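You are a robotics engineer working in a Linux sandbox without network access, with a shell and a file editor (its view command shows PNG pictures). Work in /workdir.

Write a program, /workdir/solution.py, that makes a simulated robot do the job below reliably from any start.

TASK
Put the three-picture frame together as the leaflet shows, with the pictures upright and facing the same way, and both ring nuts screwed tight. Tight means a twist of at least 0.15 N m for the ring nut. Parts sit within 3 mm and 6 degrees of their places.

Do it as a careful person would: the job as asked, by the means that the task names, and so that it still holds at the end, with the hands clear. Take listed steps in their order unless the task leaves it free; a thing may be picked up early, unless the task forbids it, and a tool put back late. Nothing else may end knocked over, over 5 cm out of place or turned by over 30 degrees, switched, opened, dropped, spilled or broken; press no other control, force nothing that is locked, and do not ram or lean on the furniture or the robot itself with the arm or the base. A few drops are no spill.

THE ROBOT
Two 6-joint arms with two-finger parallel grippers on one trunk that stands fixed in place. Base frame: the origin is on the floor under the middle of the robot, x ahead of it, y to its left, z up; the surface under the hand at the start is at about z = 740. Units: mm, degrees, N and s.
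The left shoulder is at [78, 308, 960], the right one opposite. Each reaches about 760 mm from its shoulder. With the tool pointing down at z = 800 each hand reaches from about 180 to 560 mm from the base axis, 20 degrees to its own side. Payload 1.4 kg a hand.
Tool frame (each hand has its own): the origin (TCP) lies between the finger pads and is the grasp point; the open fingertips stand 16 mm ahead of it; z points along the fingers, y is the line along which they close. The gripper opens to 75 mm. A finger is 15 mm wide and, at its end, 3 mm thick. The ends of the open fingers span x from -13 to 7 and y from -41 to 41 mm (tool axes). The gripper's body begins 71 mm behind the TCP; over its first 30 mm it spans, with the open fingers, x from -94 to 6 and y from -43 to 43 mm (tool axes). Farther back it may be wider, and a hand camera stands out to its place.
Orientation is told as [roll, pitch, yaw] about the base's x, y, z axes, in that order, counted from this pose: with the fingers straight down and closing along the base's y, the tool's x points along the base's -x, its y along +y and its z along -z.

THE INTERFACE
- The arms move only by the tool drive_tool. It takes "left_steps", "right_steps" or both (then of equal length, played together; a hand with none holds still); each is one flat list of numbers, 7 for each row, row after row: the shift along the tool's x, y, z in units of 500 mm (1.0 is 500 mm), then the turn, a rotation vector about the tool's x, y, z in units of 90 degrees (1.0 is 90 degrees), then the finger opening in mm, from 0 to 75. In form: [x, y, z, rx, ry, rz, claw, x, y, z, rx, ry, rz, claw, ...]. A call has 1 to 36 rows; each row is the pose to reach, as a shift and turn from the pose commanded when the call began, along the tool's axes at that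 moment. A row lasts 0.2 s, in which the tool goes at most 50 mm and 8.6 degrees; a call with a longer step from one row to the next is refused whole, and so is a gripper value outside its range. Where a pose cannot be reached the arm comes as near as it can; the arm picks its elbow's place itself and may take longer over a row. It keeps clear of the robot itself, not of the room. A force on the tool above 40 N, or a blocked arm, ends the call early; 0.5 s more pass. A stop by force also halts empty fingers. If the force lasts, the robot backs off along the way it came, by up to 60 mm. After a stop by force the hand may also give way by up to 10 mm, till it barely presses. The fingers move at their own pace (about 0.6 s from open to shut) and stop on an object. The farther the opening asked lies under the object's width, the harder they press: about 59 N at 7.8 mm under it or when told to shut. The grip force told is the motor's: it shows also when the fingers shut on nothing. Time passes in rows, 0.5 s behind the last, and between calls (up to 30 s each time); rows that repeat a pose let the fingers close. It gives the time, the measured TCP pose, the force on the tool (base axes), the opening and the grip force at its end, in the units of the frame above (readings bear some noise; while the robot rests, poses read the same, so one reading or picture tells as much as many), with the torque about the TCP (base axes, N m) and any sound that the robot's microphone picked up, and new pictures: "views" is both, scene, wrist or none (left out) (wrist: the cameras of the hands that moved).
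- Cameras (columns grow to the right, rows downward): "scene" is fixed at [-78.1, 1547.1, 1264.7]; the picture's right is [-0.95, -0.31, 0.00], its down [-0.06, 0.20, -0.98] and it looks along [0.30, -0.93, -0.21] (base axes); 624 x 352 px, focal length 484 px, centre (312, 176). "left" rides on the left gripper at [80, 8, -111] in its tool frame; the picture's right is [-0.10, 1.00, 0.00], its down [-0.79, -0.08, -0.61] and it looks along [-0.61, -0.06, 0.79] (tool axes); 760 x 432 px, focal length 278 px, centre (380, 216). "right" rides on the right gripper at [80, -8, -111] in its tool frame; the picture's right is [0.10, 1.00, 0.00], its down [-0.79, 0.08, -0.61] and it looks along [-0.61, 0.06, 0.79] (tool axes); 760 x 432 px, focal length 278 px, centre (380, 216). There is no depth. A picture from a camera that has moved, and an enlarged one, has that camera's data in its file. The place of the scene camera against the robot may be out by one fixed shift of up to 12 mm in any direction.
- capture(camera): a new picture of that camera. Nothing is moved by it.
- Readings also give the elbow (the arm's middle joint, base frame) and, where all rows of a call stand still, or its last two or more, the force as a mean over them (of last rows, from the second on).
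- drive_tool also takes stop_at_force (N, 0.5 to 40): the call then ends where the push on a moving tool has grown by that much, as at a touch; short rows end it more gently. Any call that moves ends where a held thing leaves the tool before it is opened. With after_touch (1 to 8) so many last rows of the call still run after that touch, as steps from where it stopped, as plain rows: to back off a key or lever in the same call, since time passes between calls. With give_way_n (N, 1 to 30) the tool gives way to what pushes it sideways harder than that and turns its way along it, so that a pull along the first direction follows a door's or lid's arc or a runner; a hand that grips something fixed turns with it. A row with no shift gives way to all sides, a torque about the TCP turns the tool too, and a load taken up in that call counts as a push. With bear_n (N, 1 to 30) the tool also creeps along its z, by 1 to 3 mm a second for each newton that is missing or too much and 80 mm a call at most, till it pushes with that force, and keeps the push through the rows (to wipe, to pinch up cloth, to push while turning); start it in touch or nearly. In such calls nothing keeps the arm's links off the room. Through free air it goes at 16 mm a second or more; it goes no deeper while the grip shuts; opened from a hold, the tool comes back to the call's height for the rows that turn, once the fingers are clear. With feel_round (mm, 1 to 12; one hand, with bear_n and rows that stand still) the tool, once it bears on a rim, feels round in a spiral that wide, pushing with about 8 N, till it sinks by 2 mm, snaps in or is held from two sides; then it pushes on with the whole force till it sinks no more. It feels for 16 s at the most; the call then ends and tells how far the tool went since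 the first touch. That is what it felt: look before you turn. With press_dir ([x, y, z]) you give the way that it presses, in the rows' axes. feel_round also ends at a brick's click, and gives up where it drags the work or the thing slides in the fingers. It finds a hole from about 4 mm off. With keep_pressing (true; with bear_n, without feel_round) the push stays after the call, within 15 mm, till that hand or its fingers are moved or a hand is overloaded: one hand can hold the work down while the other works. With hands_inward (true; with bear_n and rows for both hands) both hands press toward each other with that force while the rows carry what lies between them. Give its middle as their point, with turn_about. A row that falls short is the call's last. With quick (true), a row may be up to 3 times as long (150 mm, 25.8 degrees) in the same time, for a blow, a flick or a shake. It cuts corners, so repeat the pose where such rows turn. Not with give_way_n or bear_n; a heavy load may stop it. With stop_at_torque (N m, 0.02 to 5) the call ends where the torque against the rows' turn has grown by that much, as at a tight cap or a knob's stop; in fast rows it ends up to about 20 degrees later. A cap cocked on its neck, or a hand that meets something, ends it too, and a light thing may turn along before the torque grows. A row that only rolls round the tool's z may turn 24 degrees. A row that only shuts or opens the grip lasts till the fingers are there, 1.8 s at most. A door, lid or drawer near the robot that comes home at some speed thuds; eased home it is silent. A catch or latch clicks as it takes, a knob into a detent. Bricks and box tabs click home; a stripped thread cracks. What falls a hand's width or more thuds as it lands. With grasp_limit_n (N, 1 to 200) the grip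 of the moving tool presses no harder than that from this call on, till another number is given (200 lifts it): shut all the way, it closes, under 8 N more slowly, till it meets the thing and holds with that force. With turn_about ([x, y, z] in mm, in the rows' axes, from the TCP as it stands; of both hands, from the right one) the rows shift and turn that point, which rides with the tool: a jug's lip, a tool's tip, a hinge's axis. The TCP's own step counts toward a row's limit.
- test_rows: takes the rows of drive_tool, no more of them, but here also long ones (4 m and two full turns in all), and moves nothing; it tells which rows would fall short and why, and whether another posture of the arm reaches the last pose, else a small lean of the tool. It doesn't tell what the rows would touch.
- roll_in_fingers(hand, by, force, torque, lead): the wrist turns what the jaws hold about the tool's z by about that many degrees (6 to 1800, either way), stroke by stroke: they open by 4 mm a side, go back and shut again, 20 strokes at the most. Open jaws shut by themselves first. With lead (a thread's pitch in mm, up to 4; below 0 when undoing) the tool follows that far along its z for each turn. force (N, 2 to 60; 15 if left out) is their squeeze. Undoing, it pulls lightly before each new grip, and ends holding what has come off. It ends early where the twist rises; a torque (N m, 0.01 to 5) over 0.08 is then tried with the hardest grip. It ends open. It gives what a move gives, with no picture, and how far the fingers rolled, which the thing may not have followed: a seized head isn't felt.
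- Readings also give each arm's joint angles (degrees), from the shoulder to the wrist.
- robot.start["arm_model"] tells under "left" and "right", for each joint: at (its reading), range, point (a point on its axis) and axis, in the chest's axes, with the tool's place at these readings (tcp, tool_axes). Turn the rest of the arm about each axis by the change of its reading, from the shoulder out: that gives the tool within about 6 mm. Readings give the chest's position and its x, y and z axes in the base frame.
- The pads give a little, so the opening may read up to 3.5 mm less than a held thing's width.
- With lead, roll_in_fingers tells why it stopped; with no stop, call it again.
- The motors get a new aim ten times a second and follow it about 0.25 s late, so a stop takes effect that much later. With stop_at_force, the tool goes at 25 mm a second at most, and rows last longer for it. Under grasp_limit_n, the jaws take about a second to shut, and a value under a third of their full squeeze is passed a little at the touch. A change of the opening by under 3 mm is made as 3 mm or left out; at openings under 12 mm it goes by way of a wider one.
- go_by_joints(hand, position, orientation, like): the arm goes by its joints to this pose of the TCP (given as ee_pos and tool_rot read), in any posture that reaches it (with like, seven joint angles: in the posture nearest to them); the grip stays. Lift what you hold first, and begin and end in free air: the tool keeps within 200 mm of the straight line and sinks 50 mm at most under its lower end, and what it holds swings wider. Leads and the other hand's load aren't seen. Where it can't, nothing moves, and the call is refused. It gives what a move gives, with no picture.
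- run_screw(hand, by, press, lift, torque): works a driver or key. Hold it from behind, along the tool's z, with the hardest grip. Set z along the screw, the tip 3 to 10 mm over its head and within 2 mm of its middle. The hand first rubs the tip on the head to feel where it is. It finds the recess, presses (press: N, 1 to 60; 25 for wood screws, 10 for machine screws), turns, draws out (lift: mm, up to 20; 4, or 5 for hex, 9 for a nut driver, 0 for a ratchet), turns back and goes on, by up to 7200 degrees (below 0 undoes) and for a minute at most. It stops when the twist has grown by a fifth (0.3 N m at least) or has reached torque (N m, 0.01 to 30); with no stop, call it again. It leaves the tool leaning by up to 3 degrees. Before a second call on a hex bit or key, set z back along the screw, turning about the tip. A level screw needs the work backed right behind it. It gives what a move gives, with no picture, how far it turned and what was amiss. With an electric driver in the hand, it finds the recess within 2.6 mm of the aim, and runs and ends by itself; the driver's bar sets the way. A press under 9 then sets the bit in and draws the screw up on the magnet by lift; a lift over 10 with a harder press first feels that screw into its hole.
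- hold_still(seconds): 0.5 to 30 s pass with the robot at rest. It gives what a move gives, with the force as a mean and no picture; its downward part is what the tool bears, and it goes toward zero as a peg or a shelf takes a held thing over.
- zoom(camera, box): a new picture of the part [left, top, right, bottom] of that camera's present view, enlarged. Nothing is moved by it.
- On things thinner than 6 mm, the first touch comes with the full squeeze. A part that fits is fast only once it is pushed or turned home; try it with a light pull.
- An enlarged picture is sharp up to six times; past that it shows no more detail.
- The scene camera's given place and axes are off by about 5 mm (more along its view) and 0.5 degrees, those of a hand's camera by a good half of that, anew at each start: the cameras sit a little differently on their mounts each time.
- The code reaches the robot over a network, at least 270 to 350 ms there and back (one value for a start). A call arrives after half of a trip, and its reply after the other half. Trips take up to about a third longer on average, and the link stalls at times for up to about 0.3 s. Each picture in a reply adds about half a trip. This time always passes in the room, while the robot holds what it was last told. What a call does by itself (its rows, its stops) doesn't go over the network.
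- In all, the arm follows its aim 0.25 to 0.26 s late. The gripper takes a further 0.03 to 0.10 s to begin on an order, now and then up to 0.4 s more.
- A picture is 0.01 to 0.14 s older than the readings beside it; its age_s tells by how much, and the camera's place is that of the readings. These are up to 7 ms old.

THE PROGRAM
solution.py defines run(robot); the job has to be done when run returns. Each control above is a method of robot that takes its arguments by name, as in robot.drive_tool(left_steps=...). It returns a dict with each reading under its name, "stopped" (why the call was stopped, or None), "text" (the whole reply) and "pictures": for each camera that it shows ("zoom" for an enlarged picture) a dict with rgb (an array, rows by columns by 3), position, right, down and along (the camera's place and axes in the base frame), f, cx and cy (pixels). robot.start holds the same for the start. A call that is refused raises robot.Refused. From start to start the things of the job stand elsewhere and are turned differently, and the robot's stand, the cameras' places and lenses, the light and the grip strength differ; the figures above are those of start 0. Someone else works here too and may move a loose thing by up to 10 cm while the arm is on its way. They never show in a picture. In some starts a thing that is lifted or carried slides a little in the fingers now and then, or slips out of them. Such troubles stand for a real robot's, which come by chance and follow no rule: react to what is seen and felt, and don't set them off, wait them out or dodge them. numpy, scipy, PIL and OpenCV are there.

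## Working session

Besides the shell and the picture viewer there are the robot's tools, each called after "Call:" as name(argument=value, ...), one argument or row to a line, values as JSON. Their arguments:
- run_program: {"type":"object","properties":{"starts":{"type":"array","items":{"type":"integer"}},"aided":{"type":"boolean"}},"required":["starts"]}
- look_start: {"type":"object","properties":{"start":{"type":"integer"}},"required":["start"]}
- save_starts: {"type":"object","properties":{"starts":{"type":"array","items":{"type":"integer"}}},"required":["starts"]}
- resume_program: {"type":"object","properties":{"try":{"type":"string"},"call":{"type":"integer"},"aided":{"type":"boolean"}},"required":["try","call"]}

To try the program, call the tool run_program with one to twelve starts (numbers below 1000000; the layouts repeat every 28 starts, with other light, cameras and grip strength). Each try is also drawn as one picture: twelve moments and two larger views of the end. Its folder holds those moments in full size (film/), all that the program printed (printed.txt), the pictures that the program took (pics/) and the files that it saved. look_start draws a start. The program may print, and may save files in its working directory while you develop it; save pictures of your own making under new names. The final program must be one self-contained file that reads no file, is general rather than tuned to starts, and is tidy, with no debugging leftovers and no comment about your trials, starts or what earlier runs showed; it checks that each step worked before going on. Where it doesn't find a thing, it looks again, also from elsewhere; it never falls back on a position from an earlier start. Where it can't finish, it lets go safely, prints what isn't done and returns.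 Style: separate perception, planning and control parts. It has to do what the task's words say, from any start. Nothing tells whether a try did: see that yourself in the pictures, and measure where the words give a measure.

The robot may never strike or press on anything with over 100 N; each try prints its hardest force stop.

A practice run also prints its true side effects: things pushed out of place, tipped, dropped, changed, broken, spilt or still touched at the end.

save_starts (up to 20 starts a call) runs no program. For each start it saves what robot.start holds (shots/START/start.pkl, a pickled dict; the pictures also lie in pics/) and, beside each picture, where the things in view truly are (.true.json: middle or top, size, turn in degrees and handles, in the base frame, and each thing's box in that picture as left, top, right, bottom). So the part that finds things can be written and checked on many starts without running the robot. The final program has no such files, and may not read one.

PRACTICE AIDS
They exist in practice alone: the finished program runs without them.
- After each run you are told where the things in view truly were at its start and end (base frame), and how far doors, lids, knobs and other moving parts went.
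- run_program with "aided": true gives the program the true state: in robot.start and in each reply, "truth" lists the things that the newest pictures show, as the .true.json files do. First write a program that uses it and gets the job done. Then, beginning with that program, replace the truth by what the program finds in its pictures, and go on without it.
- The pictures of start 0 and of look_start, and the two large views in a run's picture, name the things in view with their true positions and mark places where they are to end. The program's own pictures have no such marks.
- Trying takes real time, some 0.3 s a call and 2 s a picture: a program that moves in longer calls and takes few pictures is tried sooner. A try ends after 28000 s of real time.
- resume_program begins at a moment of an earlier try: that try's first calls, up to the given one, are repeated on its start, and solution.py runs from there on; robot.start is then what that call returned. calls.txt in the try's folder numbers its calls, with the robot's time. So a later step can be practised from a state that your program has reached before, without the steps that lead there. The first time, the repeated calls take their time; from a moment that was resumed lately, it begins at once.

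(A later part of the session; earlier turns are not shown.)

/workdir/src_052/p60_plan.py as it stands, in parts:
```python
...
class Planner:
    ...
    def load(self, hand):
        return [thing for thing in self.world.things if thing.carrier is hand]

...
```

```bash
cd /workdir && cat src/p90_job.py
```

```text
# ======================================================================================================================
# The job
# ======================================================================================================================

PICTURE_PLACES = {"flower": 81.1, "elephant": 0.0, "fish": -81.1}
HOLDER_PLAY = spread(0.35, 0.5, 0.05, 0.03, 0.2, 0.1)
SEATED = {POST: spread(0.25, 0.25, 0.1, 0.1, 0.1, 1.0), HEAD: spread(0.6, 0.6, 0.15, 0.04, 0.3, 0.2)}
WIGGLES = ((0, 0), (-2, 0), (2, 0), (0, 3), (0, -3), (-2, 3), (-2, -3), (2, 3), (2, -3))
TURNING_FORCE = 30
TIGHT_READING = 0.45
# The hand that puts a part in, the part's kind, its place on the foot rail, and the things that are seen with it.
Goal = namedtuple("Goal", "hand kind place others")


class Assembly(Surveyor):
    """The steps of the leaflet."""

    def __init__(self, robot):
        super().__init__(robot)
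        self.foot, self.holder, self.goal = None, None, None

    def steps(self):
        """What is to be done, in order. The first nut waits just over the head rail, so that it does not lever the
        rail's other end up."""
        return [("finding the parts", self.take_stock),
                *[(f"post {k + 1}", partial(self.set_post, SOCKETS[socket])) for k, socket in enumerate((1, 0, 2, 3))],
                *[(f"picture {k + 1}", self.set_card) for k in range(3)],
                ("the head rail", self.set_head),
                ("putting on the right ring nut", partial(self.set_nut, -ROD)),
                ("running down the right ring nut", partial(self.screw, -ROD, False)),
                ("putting on the left ring nut", partial(self.set_nut, ROD)),
                ("tightening the left ring nut", partial(self.screw, ROD, True)),
                ("tightening the right ring nut", partial(self.screw, -ROD, True))]

    def attempt(self, step):
        """Does a step, and starts it again after trouble; tells whether it was done."""
        self.goal = None
        for count in range(10):
            try:
                if not (count and self.recover(keep=count % 2)):
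                    step()
                return True
            except (Trouble, ValueError) as trouble:
                print(f"Trouble: {trouble}.")
                note('TROUBLE c%d' % CALLS[0], trouble)
        return False

    def recover(self, keep):
        """Brings the hands clear and the map up to date. With `keep`, what is still in the fingers stays there.
        Tells whether the part has turned out to be in its place."""
        thing = self.held()
        if thing and self.goal and self.off_goal(thing)[0] < 4:
            self.world.remove(thing)
            thing = None
        for hand in sorted(self.hands, key=lambda hand: len(self.planner.load(hand))):
            if not thing or thing.carrier is not hand:
                self.arms[hand].set_jaws(np.clip(hand.opening + 15, 40, WIDEST) if self.arms[hand].jaws < 20 else self.arms[hand].jaws, grasp_limit_n=200)
            self.arms[hand].centre /= 2
            self.world.jolted(hand)
            self.draw_clear(hand)
        if thing:
            self.park(self.other(thing.carrier))
        if thing and (keep or self.caught(thing)):
            self.check_hold(thing)
            return False
        if thing:
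            self.put_away(thing)
        for hand in self.hands:
            self.park(hand)
            self.world.distrust(hand)
        if self.goal and self.goal.kind in self.missing() and self.settled():
            return True
        if self.foot:
            self.survey()
        return False

    def put_away(self, thing):
        """Puts a held thing down on a free spot, or else where it was taken."""
        rest = LYING if thing.kind is NUT and tilt_of(self.home) > 45 else np.eye(4)
        spots = self.spots(thing, rest) if thing.kind in (POST, NUT) else []
        try:
            self.check_hold(thing)
            self.put_down(thing, self.planner.easiest(thing, self.move.grip, [self.home, *spots], 0), self.move.grip.opening)
        except Trouble:
            if not thing.carrier:
                raise
            self.put_back(thing, self.move.grip.opening)

    def leave(self):
        """Lets go of everything and takes the hands out of the way."""
        for _ in range(2):
            try:
                thing = self.held()
                for hand in self.hands:
                    if self.arms[hand].jaws < 20 and not (thing and thing.carrier is hand):
                        self.arms[hand].set_jaws(60)
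                    self.draw_clear(hand)
                if thing and self.caught(thing):
                    self.let_go(thing, self.move.grip.opening)
                elif thing:
                    self.put_away(thing)
                for hand in self.hands:
                    self.park(hand)
                return
            except Trouble as trouble:
                print(f"Trouble: {trouble}.")

    def part(self, kind):
        """The loose things of a kind; only the one in the fingers if there is one."""
        things = self.loose(kind)
        if not things:
            raise Trouble(f"no {kind.name} is to be seen")
        return [thing for thing in things if thing.carrier] or things

    def at(self, kind, y):
        """The part of a kind that sits in the frame at this y; None if there is none."""
        return next((thing for thing in self.every(kind) if thing.carrier is self.foot and abs(thing.place[1, 3] - y) < 15), None)

    def take_stock(self):
        for hand in self.hands:
            self.park(hand)
            self.calibrate(hand)
        self.survey()
        if not self.every(FOOT):
            raise Trouble("the foot rail is not to be seen")
        foot = self.every(FOOT)[0]
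        for hand in self.hands:
            for slant in (0.7, 0.1):
                side = SENSE[hand.side]
                self.go(hand, self.planner.viewpoint(hand, foot.pose[:3, 3] - (0, 60 * side, 0), 260, (0.5, slant * side, -1)))
                self.eyes[hand].fit(self.eyes[hand].shoot(), foot)
            self.park(hand)
        self.foot, self.holder = foot, self.every(HOLDER)[0]
        self.world.hand_over(self.holder, None)
        self.world.put(foot, np.eye(4), HOLDER_PLAY, self.holder)
        report(self)

    def spots(self, thing, rest=np.eye(4)):
        """Free places, near the holder and in the trays, where a thing may be put down to take it anew."""
        places = [self.foot.pose @ shift(x, y, TABLE - RAIL_TOP) for x, y in ((-105, -70), (-105, 0), (-105, 70), (110, 0))]
        places += [tray.pose @ shift(x, y, 5) for tray in self.every(TRAY) if tray.pose[1, 3] > 0 for x, y in ((20, 5), (110, 5))]
        along, step = (range(-140, 141, 35), 180) if thing.kind is HEAD else ((0,), 45)
        free = self.planner.clearance(stack(places), lattice(0, along, 36, 32), [thing]) > 0
        spots = [place @ turn(2, yaw) @ rest for place in stack(places)[free] for yaw in range(0, 360, step)]
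        return [spot for spot in spots if self.planner.clearance(spot[None], thing.kind.balls, [thing])[0] > 1]

    def bumped(self, hand):
        """After a touch on the frame, which has some play in its holder."""
        self.world.jolted(hand)
        self.world.put(self.foot, np.eye(4), HOLDER_PLAY, self.holder)

    def watch(self, thing, place, frames, others, sights=()):
        """Sets up two views of the place on the frame where a held thing is to go in: the holding hand's and one
        across it, or else the free hand's along two sights. Returns a function that looks from them."""
        hand, watcher = thing.carrier, self.other(thing.carrier)
        self.goal = Goal(hand, thing.kind, place, others)
        frames = [apply(self.foot.pose, corners_of(box)) for box in frames]
        point, lookouts = np.mean(frames, (0, 1)), [] if sights else [Lookout(hand, None)]
        across, before = unit(np.cross(point - hand.camera[:3, 3], EZ)), None
        for wanted in sights or [np.array([across, -across]) - 0.4 * EZ]:
            for room in (18, 45):
                with suppress(Trouble):
                    joints = self.planner.viewpoint(watcher, frames, 270 if sights else 230, wanted, room, before)
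                    self.go(watcher, joints)
                    lookouts.append(Lookout(watcher, joints))
                    note('  view', unit(point - hand.camera[:3, 3]), point - watcher.camera[:3, 3], 'q', hand.joints)
                    break
            shot, before = self.eyes[watcher].shoot(), point - watcher.camera[:3, 3]
            for body in others:
                self.eyes[watcher].fit(shot, body)
        shot = self.eyes[hand].shoot()
        for body in others:
            self.eyes[hand].fit(shot, body)
        return partial(self.check_hold, thing, *others, lookouts=lookouts, frames=frames)

    def off_goal(self, thing):
        """How many mm and degrees a part is from the place that it is being put in."""
        miss = offset(self.foot.pose @ self.goal.place, thing.pose)
        return np.linalg.norm(miss[:3]), np.abs(miss[3:]).max()

    def settled(self, *sights):
        """Looks for the part at the place that it was to go in, from one side after another; it is left on the map if
        it is there. A sight of None is the view from where the hand is."""
        hand, kind, place, others = self.goal
        doubt = spread(0.2, 0.2, 1, 2, 2, 10) if kind is NUT else spread(0.8, 0.8, 2.5, 0.7, 0.7, 3)
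        thing, found = self.world.add(kind, place, doubt, self.foot), False
        try:
            for wanted in (*sights, (1, 0.5, -0.7), (1, -0.5, -0.7), (1, 0, -0.3)):
                if wanted:
                    self.park(self.other(hand))
                    self.go(hand, self.planner.viewpoint(hand, apply(self.foot.pose @ place, kind.middle), 240, wanted, 35))
                    self.eyes[hand].fit(self.eyes[hand].shoot(), self.foot)
                self.world.put(thing, place, doubt, self.foot)
                found = self.look(hand, thing, *others) and all(np.less(self.off_goal(thing), (3, 90 if kind is NUT else 4)))
                note('SETTLED', kind.name, found, offset(place, thing.place), truth_of(NAMES[kind.name], apply(thing.pose, kind.middle)))
                if found:
                    break
        finally:
            if not found:
                self.world.remove(thing)
            elif kind in SEATED:
                self.world.put(thing, place, SEATED[kind], self.foot)
        return found

    def release(self, thing, opening):
        """Lets go of a part, and checks that it has settled in its place."""
        self.let_go(thing, opening)
        self.world.remove(thing)
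        if not self.settled(None):
            raise Trouble(f"the {thing.kind.name} has not settled in its place")

    def set_post(self, y):
        """Tips a post so that a corner dips into the socket, slides that into the socket's corner, and rights it."""
        foot, outer = self.foot, abs(y) > 100
        grips = post_grips(outer)
        hovering = stack([np.eye(4), shift(z=20) @ turn(1, -6), shift(z=20) @ turn(1, 6)])
        seats = [foot.pose @ shift(0, y, -SOCKET_DEPTH) @ hovering @ turn(2, yaw) for yaw in (0, 180)]
        loose = self.part(POST)
        costs = [self.planner.next_move(post, grips, seats, (), self.shunned).cost for post in loose]
        post = loose[np.argmin(np.minimum(costs, 2) + [np.linalg.norm(post.pose[:3, 3] - seats[0][0, :3, 3]) / 1000 for post in loose])]
        if tilt_of(post.pose) > 45:
            rest = LYING_POSTS[round(abs(post.pose[2, 1]))]
            move = self.fetch(post, lying_post_grips(), self.spots(post), self.spots(post, rest))
            self.put_down(post, move.place, move.grip.opening)
        move = self.fetch(post, grips, seats, self.spots(post))
        hand, facing = move.hand, turn(2, 0 if (inv(foot.pose) @ move.place)[0, 0] > 0 else 180)
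        seat = shift(0, y, -SOCKET_DEPTH) @ facing
        side = -np.sign(y) if outer else SENSE[hand.side]
        corner = np.array([10, 9 * side, 0])

        def tipped(dx, dy, height, tilt=6):
            return shift(dx, y + side * dy, height) @ pose(corner) @ turn(1, tilt) @ turn(0, -side * tilt) @ pose(-corner) @ facing

        def press(*stroke):
            self.lower(post, foot, [tipped(*step) for step in stroke], apply(facing, corner))
            note('    corner', stroke[-1], corner_at(), offset(foot.pose @ seat, post.pose)[3:], np.array(LOG[-1]['F']))

        def corner_at():
            return (apply(inv(foot.pose) @ post.pose @ facing, corner) - corner - (0, y, 0)) * (1, side, 1)

        self.carry(post, foot.pose @ shift(z=28) @ tipped(-3, -3, 0))
        look = self.watch(post, seat, [((-12, y - 25, -10), (12, y + 25, 75))], [foot])
        for _ in range(5):
            self.peck(post, foot, tipped(-3, -3, 0), apply(facing, [corner]), look, (1.3, 1.3), 4)
            push = np.full(2, 2.0)
            for _ in range(3):
                press((*push, corner_at()[2] - 2.5))
                if corner_at()[2] < -3.5 or corner_at()[:2].max() > 3.5 or corner_at()[:2].min() > -0.3:
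                    break
                push += 3 * (corner_at()[:2] < -0.3)
            if corner_at()[:2].max() < 3.5:
                press((*push, -8, 3))
                press((*push / 2, -12, 0), (0, 0, -13, 0))
            self.bumped(hand)
            look()
            note('  seen', offset(foot.pose @ seat, post.pose))
            if offset(foot.pose @ seat, post.pose)[2] < 3.5:
                break
            self.arms[hand].glide(shift(z=22) @ hand.pose, pace=8, learn=0)
        else:
            raise Trouble("the post does not go into its socket")
        self.release(post, 29 if outer and move.grip.width < 19 else move.grip.opening)

    def sway(self, post):
        """Posts stand loosely in their sockets; one that is touched may lean."""
        upright = next(shift(0, y, -SOCKET_DEPTH) for y in SOCKETS if self.at(POST, y) is post)
        self.world.put(post, upright @ turn(2, 0 if post.place[0, 0] > 0 else 180), spread(0.25, 0.25, 0.1, 2.5, 2.5, 1.0), self.foot)

    def set_card(self):
        """Leads the nearest picture into the grooves where the leaflet has it, and lets it slide home."""
        card = min(self.part(CARD), key=lambda card: card.pose[0, 3])
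        wanting = [name for name, y in PICTURE_PLACES.items() if not self.at(CARD, y)]
        y = PICTURE_PLACES[min(wanting, key=lambda name: abs(wrap(card.hue - ART_HUES[name])))]
        foot, top, posts = self.foot, POST_HEIGHT - SOCKET_DEPTH, [self.at(POST, s) for s in SOCKETS if abs(s - y) < 45]
        move = self.fetch(card, card_grips(), [foot.pose @ shift(0, y, np.array([top - 22, top + 12]))])
        corners = np.array([(0, -35, 0), (0, 35, 0)], float)

        def sunk():
            """How deep the higher corner is between the posts; nought if an edge is not in line with its groove."""
            self.bumped(move.hand)
            for post in posts:
                self.sway(post)
            look()
            gaps = []
            for post in posts:
                edge = apply(inv(post.pose) @ card.pose, [(0, 35 * np.sign(post.place[1, 3] - y), z) for z in (0, 70)])
                gaps.append(edge[0] + (edge[1] - edge[0]) * (POST_HEIGHT - edge[0, 2]) / (edge[1, 2] - edge[0, 2]))
                gaps[-1][2] = edge[0, 2] - POST_HEIGHT
            note('  grooves', *gaps, *[offset(foot.pose, p.pose @ turn(2, 0 if p.place[0, 0] > 0 else 180))[3:5] for p in posts])
            return -np.max(gaps, 0)[2] * np.all(np.abs(gaps)[:, :2] < (2.5, 8.2))

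        self.carry(card, foot.pose @ shift(0, y, top + 24))
        look = self.watch(card, shift(y=y), [((-10, y - 50, top - 30), (10, y + 50, top + 70))], [foot, *posts])
        for tries in range(8):
            look()
            a, b = (apply(inv(foot.pose) @ post.pose, (0, 0, POST_HEIGHT)) for post in posts)
            mouth = shift(*(a + b)[:2] / 2, top) @ turn(2, np.degrees(np.arctan2(a[0] - b[0], b[1] - a[1])))
            note('  mouth', a, b)
            rate = self.peck(card, foot, mouth, corners, look, (0.5, 0.4), 4.5, tries)
            depth = sunk()
            if 0.3 < depth < 3:
                self.arms[move.hand].dip(4 * rate)
                depth = sunk()
            if depth >= 3:
                self.lower(card, foot, [shift(0, y, top - 19)])
                if sunk() > 8:
                    break
            self.lower(card, foot, [shift(0, y, top + 20)], pace=8)
            self.world.loosen(card, spread(0, 0, 0, 0, 0, 2))
        else:
            raise Trouble("the picture does not go into the grooves")
        note('card in', offset(foot.pose @ shift(0, y, 0), card.pose))
        for post in posts:
            self.sway(post)
        self.release(card, move.grip.opening)

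    def set_head(self):
        foot, head = self.foot, self.part(HEAD)[0]
        move = self.fetch(head, head_grips(), [foot.pose @ shift(z=np.array([70, 120])) @ turn(2, yaw) for yaw in (0, 180)], self.spots(head))
        hand, facing = move.hand, turn(2, 0 if (inv(foot.pose) @ move.place)[0, 0] > 0 else 180)
        side, holes = -SENSE[hand.side], np.array([(0, -ROD, 0), (0, ROD, 0)])

        def height():
            self.bumped(hand)
            look()
            note('  ends', *(apply(inv(foot.pose) @ head.pose @ facing, holes) - holes))
            return apply(inv(foot.pose) @ head.pose, holes)[:, 2].max()

        def press(top, level, stroke, wiggles):
            """Pushes the rail down from `top` toward `level`, a little aside where it sticks; returns its height."""
            for dx, dy in wiggles:
                if top > level:
                    self.lower(head, foot, [shift(dx, dy, z) @ facing for z in stroke])
                    top = height()
            return top

        self.carry(head, foot.pose @ shift(z=ROD_TOP + 25) @ facing)
        self.check_hold(head)
        look = self.watch(head, shift(z=HEAD_SEAT) @ facing, [((-17, y - 25, 0), (17, y + 25, 125)) for y in (-125, 125)],
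                          [foot], [(1, 0.7 * side, -0.5), (-0.35, side, -0.6)])
        self.world.loosen(head, spread(0, 12, 0, 0, 0, 0))
        look()
        for tries in range(8):
            self.peck(head, foot, shift(z=ROD_TOP) @ facing, holes, look, (0.9, 0.7), 9, tries)
            top = height()
            if top < ROD_TOP - 1.7:
                top = press(top, 89, (92, 82), WIGGLES[:2])
            if top <= 89:
                break
            self.lower(head, foot, [shift(z=ROD_TOP + 20) @ facing], pace=8)
        else:
            raise Trouble("the head rail does not go onto the rods")
        if press(top, HEAD_SEAT + 1.7, (82, 65), WIGGLES) > HEAD_SEAT + 1.7:
            raise Trouble("the head rail does not go down onto the posts")
        self.release(head, move.grip.opening)

    def set_nut(self, y):
        """Slips a nut over the tip of a rod, as far as the thread, where it stays by itself."""
        foot, top = self.foot, shift(0, y, ROD_TOP)
        goals = [foot.pose @ top @ shift(z=np.array([-5, 12])) @ turn(2, yaw) for yaw in range(0, 360, 20)]
        nut = min(self.part(NUT), key=lambda nut: nut.pose[0, 3])
        if nut.carrier is None:
            nut = self.inspect(nut)
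        lying = tilt_of(nut.pose) > 45
        grips, spots = (lying_nut_grips(), self.spots(nut, LYING)) if lying else (standing_nut_grips(), self.spots(nut))
        for bearable in (2.2, 2.4, 2.8):
            if not lying or nut.carrier or self.planner.next_move(nut, grips, goals, spots, self.shunned).cost < bearable:
                break
            self.drag(nut, grips)
            nut = self.inspect(nut)
        move = self.fetch(nut, grips, goals, spots)
        hand, mouth = move.hand, top @ turn(2, yaw_of(inv(foot.pose) @ move.place))

        def sunk():
            self.bumped(hand)
            look()
            note('  nut at', offset(foot.pose @ mouth, nut.pose))
            miss = (inv(foot.pose @ top) @ nut.pose)[:3, 3]
            return np.hypot(*miss[:2]), -miss[2]

        self.carry(nut, foot.pose @ shift(z=25) @ mouth)
        perch = shift(z=THREAD_START - ROD_TOP) @ mouth
        look = self.watch(nut, perch, [((-12, y - 18, 55), (12, y + 18, 140))], [foot, *self.every(HEAD)])
        for tries in range(8):
            rate = self.peck(nut, foot, mouth, np.zeros((1, 3)), look, (0.6, 0.6), 5, tries)
            aside, depth = sunk()
            # If the thread has caught the nut after all, a short lift shows it; a long one would take the frame along.
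            for push, enough in ((3.5, 3.8), (6, 3.8), (9, 3.0), (-6, 3.0), (12, 3.0)):
                if 0.4 < depth < enough and aside < 1 + 0.6 * depth:
                    self.arms[hand].dip(push * rate)
                    aside, depth = sunk()
            if aside < 3.5 and depth > 3.0:
                break
            self.lower(nut, foot, [shift(z=16) @ mouth])
        else:
            raise Trouble("the ring nut does not go onto the rod")
        self.release(nut, move.grip.opening)

    def best_swing(self, nut):
        """The hand, the grip and the yaws, clockwise, of the longest easy stroke about a nut's axis."""
        axis, yaws, options = pose(nut.pose[:3, 3]), np.arange(270.0, -271, -5), []
        for hand, lean in itertools.product(self.hands, (10, 15, 20, 25, 30, 35)):
            tools = shift(z=np.array([3.0, -8]))[:, None] @ axis @ turn(2, yaws) @ turning_grip(0, lean).tool
            easy = yaws[strain(hand.joints_for(tools)).max(0) < 0.4]
            for run in np.split(easy, np.flatnonzero(np.diff(easy) < -5) + 1):
                options.append((min(len(run) * 5, 185) - 2.5 * lean, hand, turning_grip(0, lean), run[max(0, len(run) - 37) // 2:][:37]))
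        return max(options, key=lambda option: option[0])[1:]

    def screw(self, y, tighten):
        """Runs a nut down stroke by stroke, till it is just over the head rail or, with `tighten`, till it is tight."""
        foot, nut = self.foot, self.at(NUT, y)
        hand, grip, yaws = self.best_swing(nut)
        arm, eye = self.arms[hand], self.eyes[hand]
        note('swing', hand.side, yaws[0], yaws[-1], 180 - tilt_of(grip.tool))

        def tools(yaws):
            return foot.pose @ shift(0, y, nut.place[2, 3]) @ turn(2, yaws) @ grip.tool

        def swing(yaws, learn=0.0):
            return arm.follow(hand.joints_for(tools(yaws)), learn)[hand.side + "_moment"][2]

        def look(turned=0.0):
            shot = eye.shoot(apply(foot.pose, lattice((-12, 12), (y - 20, y + 20), (70, 130))))
            for body in (foot, *self.every(HEAD)):
                eye.fit(shot, body)
            place, supports = shift(0, y, nut.place[2, 3] + turned * THREAD_PITCH / 360) @ turn(2, yaw_of(nut.place) + turned), {}
            for slip, give in itertools.product((0, 45, -45, 90), (0.4, 2.0)):
                if max(supports.values(), default=0) < 0.7:
                    self.world.put(nut, place @ turn(2, slip), spread(0.25, 0.25, give, 0.7, 0.7, 18), foot)
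                    fit = eye.trial(shot, nut)
                    supports[slip, give] = fit.support * fit.found
            slip, give = max(supports, key=supports.get)
            self.world.put(nut, place @ turn(2, slip), spread(0.25, 0.25, give, 0.7, 0.7, 18), foot)
            if not eye.fit(shot, nut).found:
                raise Trouble("the ring nut is not seen on its rod")
            note('  nut z %.2f' % nut.place[2, 3], 'slip %.0f' % yaw_of(inv(place) @ nut.place), len(supports), truth_of('ring nut', nut.pose[:3, 3]), truth_of('head rail', nut.pose[:3, 3]))
            return wrap(yaw_of(inv(place) @ nut.place), 180)

        def stroke(free):
            """Turns the nut through the first `free` yaws, and to tighten it on by small steps.
            Returns the number of yaws gone through and the highest twist read."""
            done, twist = 1, 0.0
            arm.set_jaws(0, grasp_limit_n=200 if tighten and free < len(yaws) else TURNING_FORCE)
            while done < (len(yaws) if tighten else free) and twist < TIGHT_READING and hand.opening > 12:
                try:
                    twist = max(twist, swing(yaws[done:max(free, done + 2)]))
                    done = min(max(free, done + 2), len(yaws))
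                    note('    twist', yaws[done - 1], twist, hand.opening)
                except Trouble:
                    done = max(np.abs(hand.joints_for(tools(yaws), loosely=True) - hand.joints).max(1).argmin(), done) + 1
            arm.set_jaws(grip.opening)
            self.bumped(hand)
            return done, twist

        self.park(self.other(hand))
        arm.set_jaws(grip.opening, 1)
        middle = len(yaws) // 2
        self.go(hand, hand.joints_for(tools(yaws[middle]) @ shift(z=-45)))
        for back in (15, 0):
            look()
            arm.glide(tools(yaws[middle]) @ shift(z=-back), learn=0.7)
        swing(yaws[middle::-1], 0.4)
        look()
        done = 1
        for _ in range(45):
            free = np.count_nonzero(yaws >= yaws[0] - (nut.place[2, 3] - HEAD_TOP - 0.8) / THREAD_PITCH * 360)
            if free < 8 and not tighten:
                break
            if done > 1:
                swing(yaws[done - 1::-1], 0.4)
            done, twist = stroke(free)
            slip = look(yaws[done - 1] - yaws[0])
            if nut.place[2, 3] < HEAD_TOP + 1.5 and (twist >= TIGHT_READING or twist >= 0.75 * TIGHT_READING and abs(slip) > 25):
                break
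        else:
            raise Trouble("the ring nut does not run down its rod")
        swing(np.linspace(yaws[done - 1], yaws[middle], abs(done - 1 - middle) + 1))
        arm.glide(tools(yaws[middle]) @ shift(z=-45), pace=10, learn=0)
        arm.set_jaws(grip.opening, 1, grasp_limit_n=200)
```

```bash
cd /workdir && python3 - <<'E'
import pickle,numpy as np
L=pickle.load(open('runs/052_start128/log.pkl','rb'))
print(type(L),len(L), L[0].keys())
np.set_printoptions(precision=2,suppress=True,linewidth=200)
for i,e in enumerate(L):
    c=e.get('c',i)
    if 818<=i<=858:
        print(i,{k:(np.array(v).round(2).tolist() if not isinstance(v,str) and v is not None else v) for k,v in e.items() if k not in('q',)})
E
sed -n 818,858p runs/052_start128/calls.txt | cut -c1-200
```

```text
<class 'list'> 680 dict_keys(['call', 'side', 'cmd', 'q', 'F', 'M', 'w', 'g', 't'])
818 1705.4 s drive_tool
819 1705.7 s zoom
820 1712.8 s drive_tool
821 1714.6 s drive_tool
822 1715.9 s drive_tool
823 1717.1 s drive_tool
824 1718.3 s drive_tool
825 1719.5 s drive_tool
826 1720.8 s drive_tool
827 1722.0 s drive_tool
828 1723.2 s drive_tool
829 1724.5 s drive_tool
830 1725.7 s drive_tool
831 1726.9 s drive_tool
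832 1728.2 s drive_tool
833 1729.5 s drive_tool
834 1730.7 s drive_tool
835 1731.7 s drive_tool
836 1733.3 s drive_tool
837 1733.7 s zoom
838 1740.8 s drive_tool
839 1742.4 s drive_tool
840 1743.6 s drive_tool
841 1744.8 s drive_tool
842 1746.0 s drive_tool
843 1747.2 s drive_tool
844 1748.5 s drive_tool
845 1749.7 s drive_tool
846 1751.0 s drive_tool
847 1752.2 s drive_tool
848 1753.4 s drive_tool
849 1754.7 s drive_tool
850 1755.9 s drive_tool
851 1757.1 s drive_tool
852 1758.8 s drive_tool
853 1759.8 s go_by_joints
854 1761.6 s drive_tool
855 1761.9 s zoom
856 1764.7 s drive_tool
857 1766.1 s drive_tool
858 1768.3 s drive_tool
```

```bash
cd /workdir && cat src/p70_ctrl.py src/p61_grips.py; cat src/p30_parts.py
```

```text
# ======================================================================================================================
# Control: the link to the robot, and arms that make up for their own friction
# ======================================================================================================================

class Link:
    """Makes the calls, and hands every reading on to the map."""

    def __init__(self, robot, world):
        self.robot, self.world = robot, world
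        self.read(robot.start)

    def call(self, control, **arguments):
        try:
            reply = getattr(self.robot, control)(**arguments)
        except self.robot.Refused as refusal:
            raise Trouble(f"{control} was refused: {refusal}") from refusal
        self.read(reply)
        return reply

    def read(self, reply):
        for side, hand in self.world.hands.items():
            if side + "_ee_pos" not in reply:
                continue
            q = np.delete(np.array(reply[side + "_joint angles"], float), 2)
            tool = pose(reply[side + "_ee_pos"], Rotation.from_euler("xyz", reply[side + "_tool_rot"], degrees=True).as_matrix())
            J = joint_jacobian(side, q)
            q += np.linalg.solve(J.T @ J + 0.5 * np.eye(6), J.T @ offset(tool_at(side, q), tool @ FINGERS_DOWN))
            if hand.reading is not None:
                hand.play = np.clip(hand.play - (q - hand.reading) / 0.15, -1, 1)
                self.world.moved(hand, np.abs(q - hand.reading).max())
            hand.reading, hand.opening = q, float(reply[side + "_grip_width"])


class Arm:
    """Moves one hand. A joint stops short of its command by a lag that depends on the way it last went;
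    the commands lead by that lag, which is learned as the arm moves."""
    FRICTION = np.array([0.38, 0.8, 0.68, 0.42, 0.42, 0.4])
    CREEP_GAIN = np.array([0.3, 0.3, 0.3, 1, 1, 0.7])

    def __init__(self, link, hand):
        self.link, self.hand, self.side = link, hand, hand.side
        self.commanded, self.jaws = None, WIDEST
        self.centre, self.band = np.zeros(6), self.FRICTION.copy()
        self.synchronise()

    def synchronise(self):
        """Gives the arm an absolute command, so that the rows that follow start from a known pose."""
        q = np.clip(self.hand.reading + self.centre, *JOINT_RANGES)
        self.commanded, tool = tool_at(self.side, self.hand.reading), tool_at(self.side, q)
        angles = Rotation.from_matrix((tool @ inv(FINGERS_DOWN))[:3, :3]).as_euler("xyz", degrees=True)
        with suppress(Trouble):
            self.link.call("go_by_joints", hand=self.side, position=tool[:3, 3].tolist(), orientation=angles.tolist(), like=np.insert(q, 2, 0).tolist())
            self.commanded = tool

    def send(self, poses, jaws=None, **options):
        """Commands these poses, a row each. Any stop is trouble, unless it only tells that something shifted in the
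        jaws as they moved."""
        standing, self.jaws = jaws is not None, self.jaws if jaws is None else float(jaws)
        poses = stepped(stack([self.commanded, poses]), 45, 8)
        while len(poses):
            rows = np.c_[offset(self.commanded, poses) / (500, 500, 500, 90, 90, 90), np.full(len(poses), self.jaws)][:36]
            rows = rows[np.maximum.accumulate(np.linalg.norm(rows[:, 3:6], axis=1)) < 1.9]
            reply = self.link.call("drive_tool", **{self.side + "_steps": rows.ravel().tolist()}, **options)
            self.commanded, poses = poses[len(rows) - 1], poses[len(rows):]
            astray = np.linalg.norm(self.commanded[:3, 3] - tool_at(self.side, self.hand.reading)[:3, 3]) > 35
            if reply["stopped"] or astray:
                self.synchronise()
                if not standing:
                    raise Trouble(f"the {self.side} arm was stopped: {reply['stopped'] or 'it fell short'}")
                return self.link.call("drive_tool", **{self.side + "_steps": [0, 0, 0, 0, 0, 0, self.jaws] * 3})
        return reply

    def follow(self, path, learn=0.4, **options):
        """Takes the joints along a path. Where nothing is in the way, the share `learn` of the miss corrects the lag,
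        and so does the creeping of joints that were to stay still."""
        hand, path = self.hand, np.asarray(path, float)
        if not np.isfinite(path).all():
            raise Trouble(f"the {self.side} arm cannot reach")
        anchor = start = hand.joints
        way, run, aims = np.zeros(6), np.zeros(6), []
        for q in path:
            going = np.abs(q - anchor) > np.where(way == np.sign(q - anchor), 0.0, 0.03)
            turned = going & (np.sign(q - anchor) != way)
            run = np.where(turned, 0, run) + going * np.abs(q - anchor)
            way, anchor = np.where(going, np.sign(q - anchor), way), np.where(going, q, anchor)
            aims.append(anchor + way * self.band * np.interp(run, (0, 0.1, 0.8, 2), (0.2, 0.62, 0.8, 1)))
        reply = self.send(tool_at(self.side, np.array(aims) + self.centre), **options)
        hand.play = np.where(run > 1.0, -way, hand.play)
        short = learn * np.clip(anchor - hand.joints, -1, 1) * (run > 0.5)
        crept = np.clip(hand.joints - start, -1, 1) * (run == 0) * (learn > 0)
        self.centre = np.clip(self.centre + 0.8 * short - self.CREEP_GAIN * (crept + 0.3 * self.band * np.clip(crept / 0.2, -1, 1) ** 3), -1.8, 1.8)
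        self.band = np.clip(self.band + 0.2 * short * way, 0.6 * self.FRICTION, 1.5 * self.FRICTION)
        return reply

    def glide(self, *goals, pace=6.0, about=(0, 0, 0), **options):
        """Goes through the tool poses on straight lines for the tool's point `about`, by `pace` mm a row.
        A wrist joint that would only stick and slip is held still, and the big joints make up for it."""
        hand, point = self.hand, pose(about)
        poses = stepped(stack([hand.pose, *goals]) @ point, pace, min(0.6 * pace, 5.0)) @ inv(point)
        path = np.clip(hand.joints_for(poses, loosely=True), *JOINT_RANGES)
        if np.abs(offset(poses, hand.tool_at(path))).max() > 8:
            raise Trouble(f"the {self.side} arm cannot reach")
        still = (np.abs(path - hand.joints).max(0) < 0.55) & (np.arange(6) > 2)
        J = (adjoint(inv(point)) @ joint_jacobian(self.side, hand.joints))[:3]
        withheld = (path - hand.joints) * still
        path = path - withheld + np.pad(withheld @ np.linalg.solve(J[:, :3], J).T, ((0, 0), (0, 3)))
        return self.follow(path, **options)

    def trim(self, step):
        """Turns some joints by small angles. Each swings out first, so that it always comes in from the same side."""
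        out = -np.array([1.2, 1.8, 1.8, 2, 2, 2.5]) * (step != 0)
        self.follow(self.hand.joints + step + np.outer((0.7, 1, 1, 0.75, 0.5, 0.3, 0.15, 0.05, 0), out), learn=0.45)

    def dip(self, degrees):
        """Lowers the tool by the shoulder alone: the other joints stay stuck, so the way is known exactly."""
        self.follow(self.hand.joints + np.outer((0.6, 1), degrees * np.eye(6)[1]), learn=0)

    def set_jaws(self, opening, rows=3, **options):
        return self.send(stack([self.commanded] * rows), opening, **options)


class Eye:
    """Takes pictures with one hand's camera and corrects the map by them."""

    def __init__(self, link, hand):
        self.link, self.world, self.hand = link, link.world, hand
        first = Shot(link.robot.start["pictures"][hand.side])
        self.focal, self.size = first.f, first.size

    def shoot(self, points=None, margin=12.0):
        """The whole picture, or the closest enlargement that shows these points with a margin in mm."""
        if points is not None:
            seen = apply(inv(self.hand.camera), np.reshape(points, (-1, 3)))
            pixels = self.focal * seen[:, :2] / np.maximum(seen[:, 2:], 1) + self.size / 2
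            rim = self.focal * margin / max(seen[:, 2].min(), 50)
            half = self.size / 2 * max(1 / 6, ((np.ptp(pixels, axis=0) + 2 * rim) / self.size).max())
            if half[0] < 0.42 * self.size[0]:
                middle = np.clip((pixels.min(0) + pixels.max(0)) / 2, half, self.size - half)
                reply = self.link.call("zoom", camera=self.hand.side, box=np.r_[middle - half, middle + half].tolist())
                return Shot(reply["pictures"]["zoom"])
        return Shot(self.link.call("capture", camera=self.hand.side)["pictures"][self.hand.side])

    def trial(self, shot, body, shape=None):
        """Fits a thing where it is expected. The fit agrees if enough of the outline lies there, and the thing
        counts as found if enough of it shows as well."""
        seen, _, doubt = self.world.expect(body, self.hand)
        shape = shape or body.kind.shape
        fit = fit_shape(shape, seen, shot, self.world.blockers(self.hand, body), doubt + shape.error)
        step = offset(seen, fit.seen)
        fit.agrees = fit.support > max(0.55, 0.95 - 0.05 * fit.pieces) and step @ np.linalg.solve(doubt + shape.error, step) < 60
        fit.found = fit.agrees and fit.pieces >= 8
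        return fit

    def fit(self, shot, body, shape=None):
        """Fits a thing, and corrects the map if the fit agrees."""
        fit = self.trial(shot, body, shape)
        if fit.agrees:
            self.world.saw(body, self.hand, fit, (shape or body.kind.shape).error)
        return fit


def grip_at(point, frame, lean, bite=0.0):
    """The tool's pose with its fingers `lean` degrees off the frame's -z, and `point` `bite` mm ahead of the TCP."""
    return pose(point) @ frame @ turn(1, -lean) @ FINGERS_DOWN @ shift(z=-bite)


def post_grips(beside_rod):
    """Grips across the grooves, across the faces and, shallow enough to stay in front of a rod, on the near flange."""
    by_grooves = [Grip(grip_at((0, 0, 70), turn(2, yaw), lean), 17.9, 42, (lean - 15) ** 2 / 4000 + 0.4 * (lean < 0), final=not beside_rod)
                  for yaw in (0, 180) for lean in range(-30, 51, 10)]
    by_faces = [Grip(grip_at((0, 0, 70), turn(2, yaw), lean), 20.0, 42, 0.1 + (lean - 5) ** 2 / 2500 + 0.4 * (lean < 0), final=lean >= 0)
                for yaw in (90, 270) for lean in range(-30, 51, 10)]
    by_flange = [Grip(grip_at((0, 0, 74), turn(2, yaw) @ shift(x=-back), lean), 17.9, 42, 0.1 + (lean - 30) ** 2 / 4000, brush=(FOOT,))
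                 for yaw in (0, 180) for lean, back in ((35, 19), (45, 17), (55, 17))]
    return by_grooves + by_faces + by_flange * beside_rod


def lying_post_grips():
    """Fingertip grips on a post that lies; those near its top that lean little can stand it up."""
    return [Grip(grip_at((0, 0, z), turn(2, yaw), lean, 11) @ turn(2, spin), 20.0 if yaw % 180 else 17.9, 30, 0.0, 1.0, lean < 70)
            for yaw in range(0, 360, 90) for z, lean, spin in ((66, 50, 0), (66, 65, 0), (55, 80, 0), (43, 90, 0), (30, 115, 0),
                                                                 (55, 65, 180), (43, 90, 180), (30, 105, 180))]


def card_grips():
    """Grips across the edges and, for where those are out of reach, across the faces."""
    return ([Grip(grip_at((0, 0, 60), np.eye(4), lean, 8), 70.0, WIDEST, (lean - 25) ** 2 / 5000) for lean in range(10, 61, 5)]
            + [Grip(grip_at((0, 0, 60), turn(2, yaw) @ shift(x=along), lean, 8), 5.0, 30, 1.2 + (lean - 20) ** 2 / 5000 + (along / 60) ** 2)
               for yaw in (90, 270) for along in (0, -12, -22) for lean in range(10, 56, 5)])


def head_grips():
    return [Grip(grip_at((0, 0, 8), turn(2, yaw) @ shift(x=along), lean, 9.7 + lean / 10), 34.0, 56, (lean - 20) ** 2 / 5000 + (along / 40) ** 2)
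            for yaw in (90, 270) for along in (0, -15, -30) for lean in range(0, 41, 5)]


def lying_tool(point, frame, lean, width, height):
    """The tool's pose on a point of a nut that lies as LYING tells, with the lowest fingertip this high."""
    tool = grip_at(apply(LYING, point), frame, lean, 10)
    tips = apply(tool, gripper_balls(width + 6)[:, :3])
    lowest = tips[np.abs(tips[:, 2] - tips[:, 2].min()) < 0.5].mean(0)
    aside = (apply(LYING, point) - lowest) @ frame[:3, 0] * frame[:3, 0] * (1, 1, 0) * min(abs(lean) / 30, 1) * (0.6 if lean > 0 else 0.3)
    return inv(LYING) @ pose(aside) @ shift(z=height - lowest[2]) @ tool


def lying_nut_grips():
    """Grips across the barrel, the higher ones for a nut next to a rim, and across the edges of the ring."""
    grips = [Grip(lying_tool(RING, turn(2, 0), -32, RING_WIDTH, 0.7), RING_WIDTH, 42, 0.15, 1.5)]
    for yaw, skew, lean, roll in itertools.product((0, 180), (-15, 0, 15), (-12, 0, 15, 30, 42), (-30, -15, 0, 15, 30)):
        frame, width = turn(2, yaw + skew) @ turn(0, roll), BARREL_WIDTH + abs(skew) / 8
        cost = (lean ** 2 + 3 * roll ** 2 + 4 * skew ** 2) / 12000 + 0.9 * (abs(roll) > 20)
        grips.append(Grip(lying_tool((0, 0, 6), frame, lean, BARREL_WIDTH, 1.5 - abs(roll) // 30 / 2), width, width + 10, cost, 0.0, skew == 0 and abs(roll) < 20))
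        if abs(roll) < 20:
            grips.append(Grip(lying_tool((0, 0, 6), frame, lean, BARREL_WIDTH, 6.5 - 0.1 * abs(roll)), width, width + 10, cost + 0.7, 1.5, False))
        if roll == 0:
            grips.append(Grip(lying_tool(RING, frame, lean, RING_WIDTH, 0.7), RING_WIDTH, 34, cost + 0.15, 1.5, False))
    return grips


def ring_hooks():
    """The shut hand with its lowest fingertip in the ring of a lying nut."""
    hooks = []
    for yaw, lean, roll in itertools.product(range(0, 360, 15), (15, 30, 42, 55), (-60, 0, 60)):
        tool = turn(2, yaw) @ turn(1, -lean) @ turn(2, roll) @ FINGERS_DOWN
        tips = apply(tool, lattice((-5, 7), (-3, 3), 16))
        lowest = np.r_[tips[tips[:, 2] < tips[:, 2].min() + 5, :2].mean(0), tips[:, 2].min()]
        tool = inv(LYING) @ pose(apply(LYING, RING) * (1, 1, 0) - lowest) @ tool
        hooks.append(Grip(tool, 0.0, 0, ((lean - 30) ** 2 + roll ** 2 / 4) / 3000, 1.0, False))
    return hooks


def standing_nut_grips():
    return [turning_grip(yaw, lean) for yaw in (0, 70, 90, 110, 180, 250, 270, 290) for lean in (10, 20, 30, 40)]


def turning_grip(yaw, lean):
    """A grip from above on an upright nut: on its barrel, or at a yaw of 0 or 180 on the edges of its ring."""
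    return Grip(grip_at((0, 0, 7), turn(2, yaw), lean, 16), BARREL_WIDTH if yaw % 180 else RING_WIDTH, 44, lean ** 2 / 8000 + 0.1 * (yaw % 180 == 0))


# ======================================================================================================================
# The things of the job. Seen from the robot, x runs through the finished frame, y along it and z up.
# ======================================================================================================================

TABLE = 740.0
FLOOR_GIVE = 4.5
RAIL_TOP = 777.0
SOCKET_DEPTH = 10.0
POST_HEIGHT = 86.0
SOCKETS = (-121.6, -40.55, 40.55, 121.6)
ROD = 141.1
ROD_TOP = 96.0
HEAD_SEAT, HEAD_TOP = 70.8, 86.8
THREAD_START = 91.2
THREAD_PITCH = 0.8
RING, RING_WIDTH, BARREL_WIDTH = np.array([0, 0, 25.2]), 24.0, 16.0


def ring_of(points, z):
    return np.c_[points, np.full(len(points), z)]


def rectangle(x, y):
    return np.array([(x, -y), (x, y), (-x, y), (-x, -y)], float)


def circle(radius, count=24):
    angles = np.arange(count) * 2 * np.pi / count
    return radius * np.c_[np.cos(angles), np.sin(angles)]


def finger_shape(opening):
    """The tips of both fingers, in the tool frame."""
    shape = Shape()
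    for s in (-1, 1):
        y = s * opening / 2
        shape.mark((6.3, y, 15.1), (-5.2, y, 15.1), -EZ, -s * EY, DARK)
        shape.mark((-5.2, y, 15.1), (-24.9, y, -8.9), EX, -s * EY, DARK)
        shape.mark((6.3, y + s * 3.12, 13.1), (6.3, y + s * 8.06, -14.9), EX, s * EY, DARK)
        shape.mark((6.3, y, 15.1), (6.3, y + s * 3, 15.1), EX, EZ, DARK)
    return shape


def foot_shape():
    """The foot rail in its holder, from the middle of its top face."""
    shape = Shape()
    shape.solid((-17, -150, -20), (17, 150, 0))
    for s in (-1, 1):
        shape.ridge((s * 17, -150, 0), (s * 17, 150, 0), EZ, s * EX, DARK)
        shape.ridge((-17, s * 149.8, 0), (17, s * 149.8, 0), EZ, s * EY, DARK, ANY)
        shape.mark((s * 17, -140, -2), (s * 17, 140, -2), s * EX, EZ, GOLD)
        shape.mark((s * 17.6, -148, -10), (s * 17.6, 148, -10), s * EX, -EZ, DARK)
        shape.cylinder((0, s * ROD, 3), (0, s * ROD, 81), 2.17, BRASS)
        shape.cylinder((0, s * ROD, 84), (0, s * ROD, 93), 2.4, BRASS)
        shape.solid((-1.8, s * ROD - 1.8, 0), (1.8, s * ROD + 1.8, ROD_TOP))
    for y in SOCKETS:
        shape.patch(ring_of(rectangle(10.35, 9.3) + (0, y), 0), EZ, DARK)
    return shape


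def post_shape():
    """A post from the middle of its lower end; the grooves face along y."""
    shape, x, y, slot, floor = Shape(), 10, 8.95, 3.35, 4.85
    half = np.array([(x, y), (slot, y), (slot, floor), (-slot, floor), (-slot, y), (-x, y)])
    shape.loft([ring_of(np.r_[half, -half], z) for z in (0, POST_HEIGHT)], TEAL, ANY)
    shape.solid((slot, -y, 0), (x, y, POST_HEIGHT))
    shape.solid((-x, -y, 0), (-slot, y, POST_HEIGHT))
    shape.solid((-x, -floor, 0), (x, floor, POST_HEIGHT))
    return shape


def card_shape():
    """A picture from the middle of its lower edge; it faces along -x."""
    shape = Shape()
    shape.loft([ring_of(rectangle(2.5, 35), z) for z in (0, 70)], ANY, ANY)
    shape.solid((-2.5, -35, 0), (2.5, 35, 70))
    return shape


def head_shape():
    """The head rail from the middle of its underside."""
    shape = Shape()
    shape.loft([ring_of(rectangle(17, 150), z) for z in (0, 16)], DARK, ANY)
    shape.solid((-17, -150, 0), (17, 150, 16))
    for s in (-1, 1):
        shape.patch(ring_of(circle(3.4, 10) + (0, s * ROD), 16), EZ, DARK)
        shape.mark((s * 17, -140, 12.2), (s * 17, 140, 12.2), s * EX, EZ, GOLD)
    return shape


def nut_shape():
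    """A ring nut from the middle of its seating face; one looks through its ring along x."""
    shape = Shape()
    shape.loft([ring_of(circle(radius), z) for radius, z in ((7.2, 0), (7.95, 0.75), (7.95, 13.2), (7.2, 13.95))], BRASS)
    for x, y in ((5.4, 5.4), (7.1, 2.8), (2.8, 7.1)):
        shape.solid((-x, -y, 0), (x, y, 13.95))
    ring = np.c_[np.zeros(12), circle(10, 12)] + RING
    for a, b in zip(ring, np.roll(ring, -1, 0)):
        if (a + b)[2] / 2 > 16.5:
            shape.cylinder(a, b, 2.03, BRASS)
    return shape


def tray_shape():
    """A tray from the middle of its underside."""
    shape = Shape(1.5, 0.5)
    shape.loft([ring_of(rectangle(161, 101), 0), ring_of(rectangle(165, 105), 11)], PALE)
    return shape


def leaflet_shape():
    """The leaflet, which stands like a tent, from the middle of the table under it."""
    shape = Shape(2.0, 0.7)
    corners = np.array([(-96, 210, 0), (-96, -210, 0), (37, -210, 265), (37, 210, 265)], float)
    face = unit(np.array([-265.0, 0, 133]))
    for a, b in ((0, 1), (1, 2), (3, 0)):
        shape.mark(corners[a], corners[b], face, np.cross(corners[b] - corners[a], face), PALE)
    return shape


class Kind:
    """What things of one sort share: outline, boxes that hide (screen) and boxes to keep clear of (bounds)."""

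    def __init__(self, name, shape, bounds):
        self.name, self.shape, self.bounds = name, shape, np.array(bounds, float)
        self.screen = shape.boxes if shape and len(shape.boxes) else self.bounds
        low, high = self.bounds[:, 0].min(0), self.bounds[:, 1].max(0)
        self.middle, self.half, self.size = (low + high) / 2, (high - low) / 2, (high - low).max()

    @cached_property
    def balls(self):
        """Points along the edges of the bounds, and balls (x, y, z, radius) that fill them."""
        balls = []
        for low, high in self.bounds:
            radius = (high - low).min() / 2
            steps = [np.linspace(a + radius, b - radius, int(np.ceil((b - a - 2 * radius) / 9)) + 1) for a, b in zip(low, high)]
            balls.append(ring_of(list(itertools.product(*steps)), radius))
            balls += [ring_of(np.linspace(a, b, int(np.abs(a - b).sum() / 14) + 2), 0)
                      for a, b in itertools.combinations(corners_of((low, high)), 2) if np.count_nonzero(a - b) == 1]
        return np.unique(np.concatenate(balls), axis=0)


FOOT = Kind("foot rail", foot_shape(), [((-17, -150, -20), (17, 150, 0))] + [((-2.2, y - 2.2, 0), (2.2, y + 2.2, ROD_TOP)) for y in (-ROD, ROD)])
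HOLDER = Kind("holder", None, [((-40, -167, -37), (40, 167, -11))])
POST = Kind("post", post_shape(), [((-10, -9, 0), (10, 9, POST_HEIGHT))])
CARD = Kind("picture", card_shape(), [((-2.5, -35, 0), (2.5, 35, 70))])
HEAD = Kind("head rail", head_shape(), [((-17, -150, 0), (17, 150, 16))])
NUT = Kind("ring nut", nut_shape(), [((-8, -8, 0), (8, 8, 14)), ((-2, -12, 14), (2, 12, 37))])
COLLAR = Kind("collar", None, [((-17, -16, -3), (17, 16, 13))])
STAND = Kind("picture stand", None, [((-10.5, -43, -3), (10.5, 43, 15))])
TRAY = Kind("tray", tray_shape(), [((-165, -105, 0), (165, 105, 5 - FLOOR_GIVE))]
            + [((x - 3, -105, 0), (x + 3, 105, 12 - FLOOR_GIVE)) for x in (-162, 162)]
            + [((-165, y - 3, 0), (165, y + 3, 12 - FLOOR_GIVE)) for y in (-102, 102)])
PEG = Kind("peg", None, [((-3.3, -3.3, 0), (3.3, 3.3, 10))])
LEAFLET = Kind("leaflet", leaflet_shape(), [((-96 + 16 * k, -210, 0), (96, 210, 33 * (k + 1))) for k in range(8)])

SUPPORTS = {FOOT: HOLDER, POST: COLLAR, CARD: STAND}
LEFT_FIXTURES = [(kind, shift(x, y, 5)) for kind, x in ((COLLAR, -100), (COLLAR, -30), (PEG, 70)) for y in (-40, 50)]
RIGHT_FIXTURES = [(STAND, shift(x, -36, 5)) for x in (-100, 0, 100)]
LYING = shift(z=11.15) @ turn(1, 105)
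LYING_POSTS = shift(-43, 0, 9.5) @ turn(1, 90) @ turn(2, np.array([0, 90]))
```

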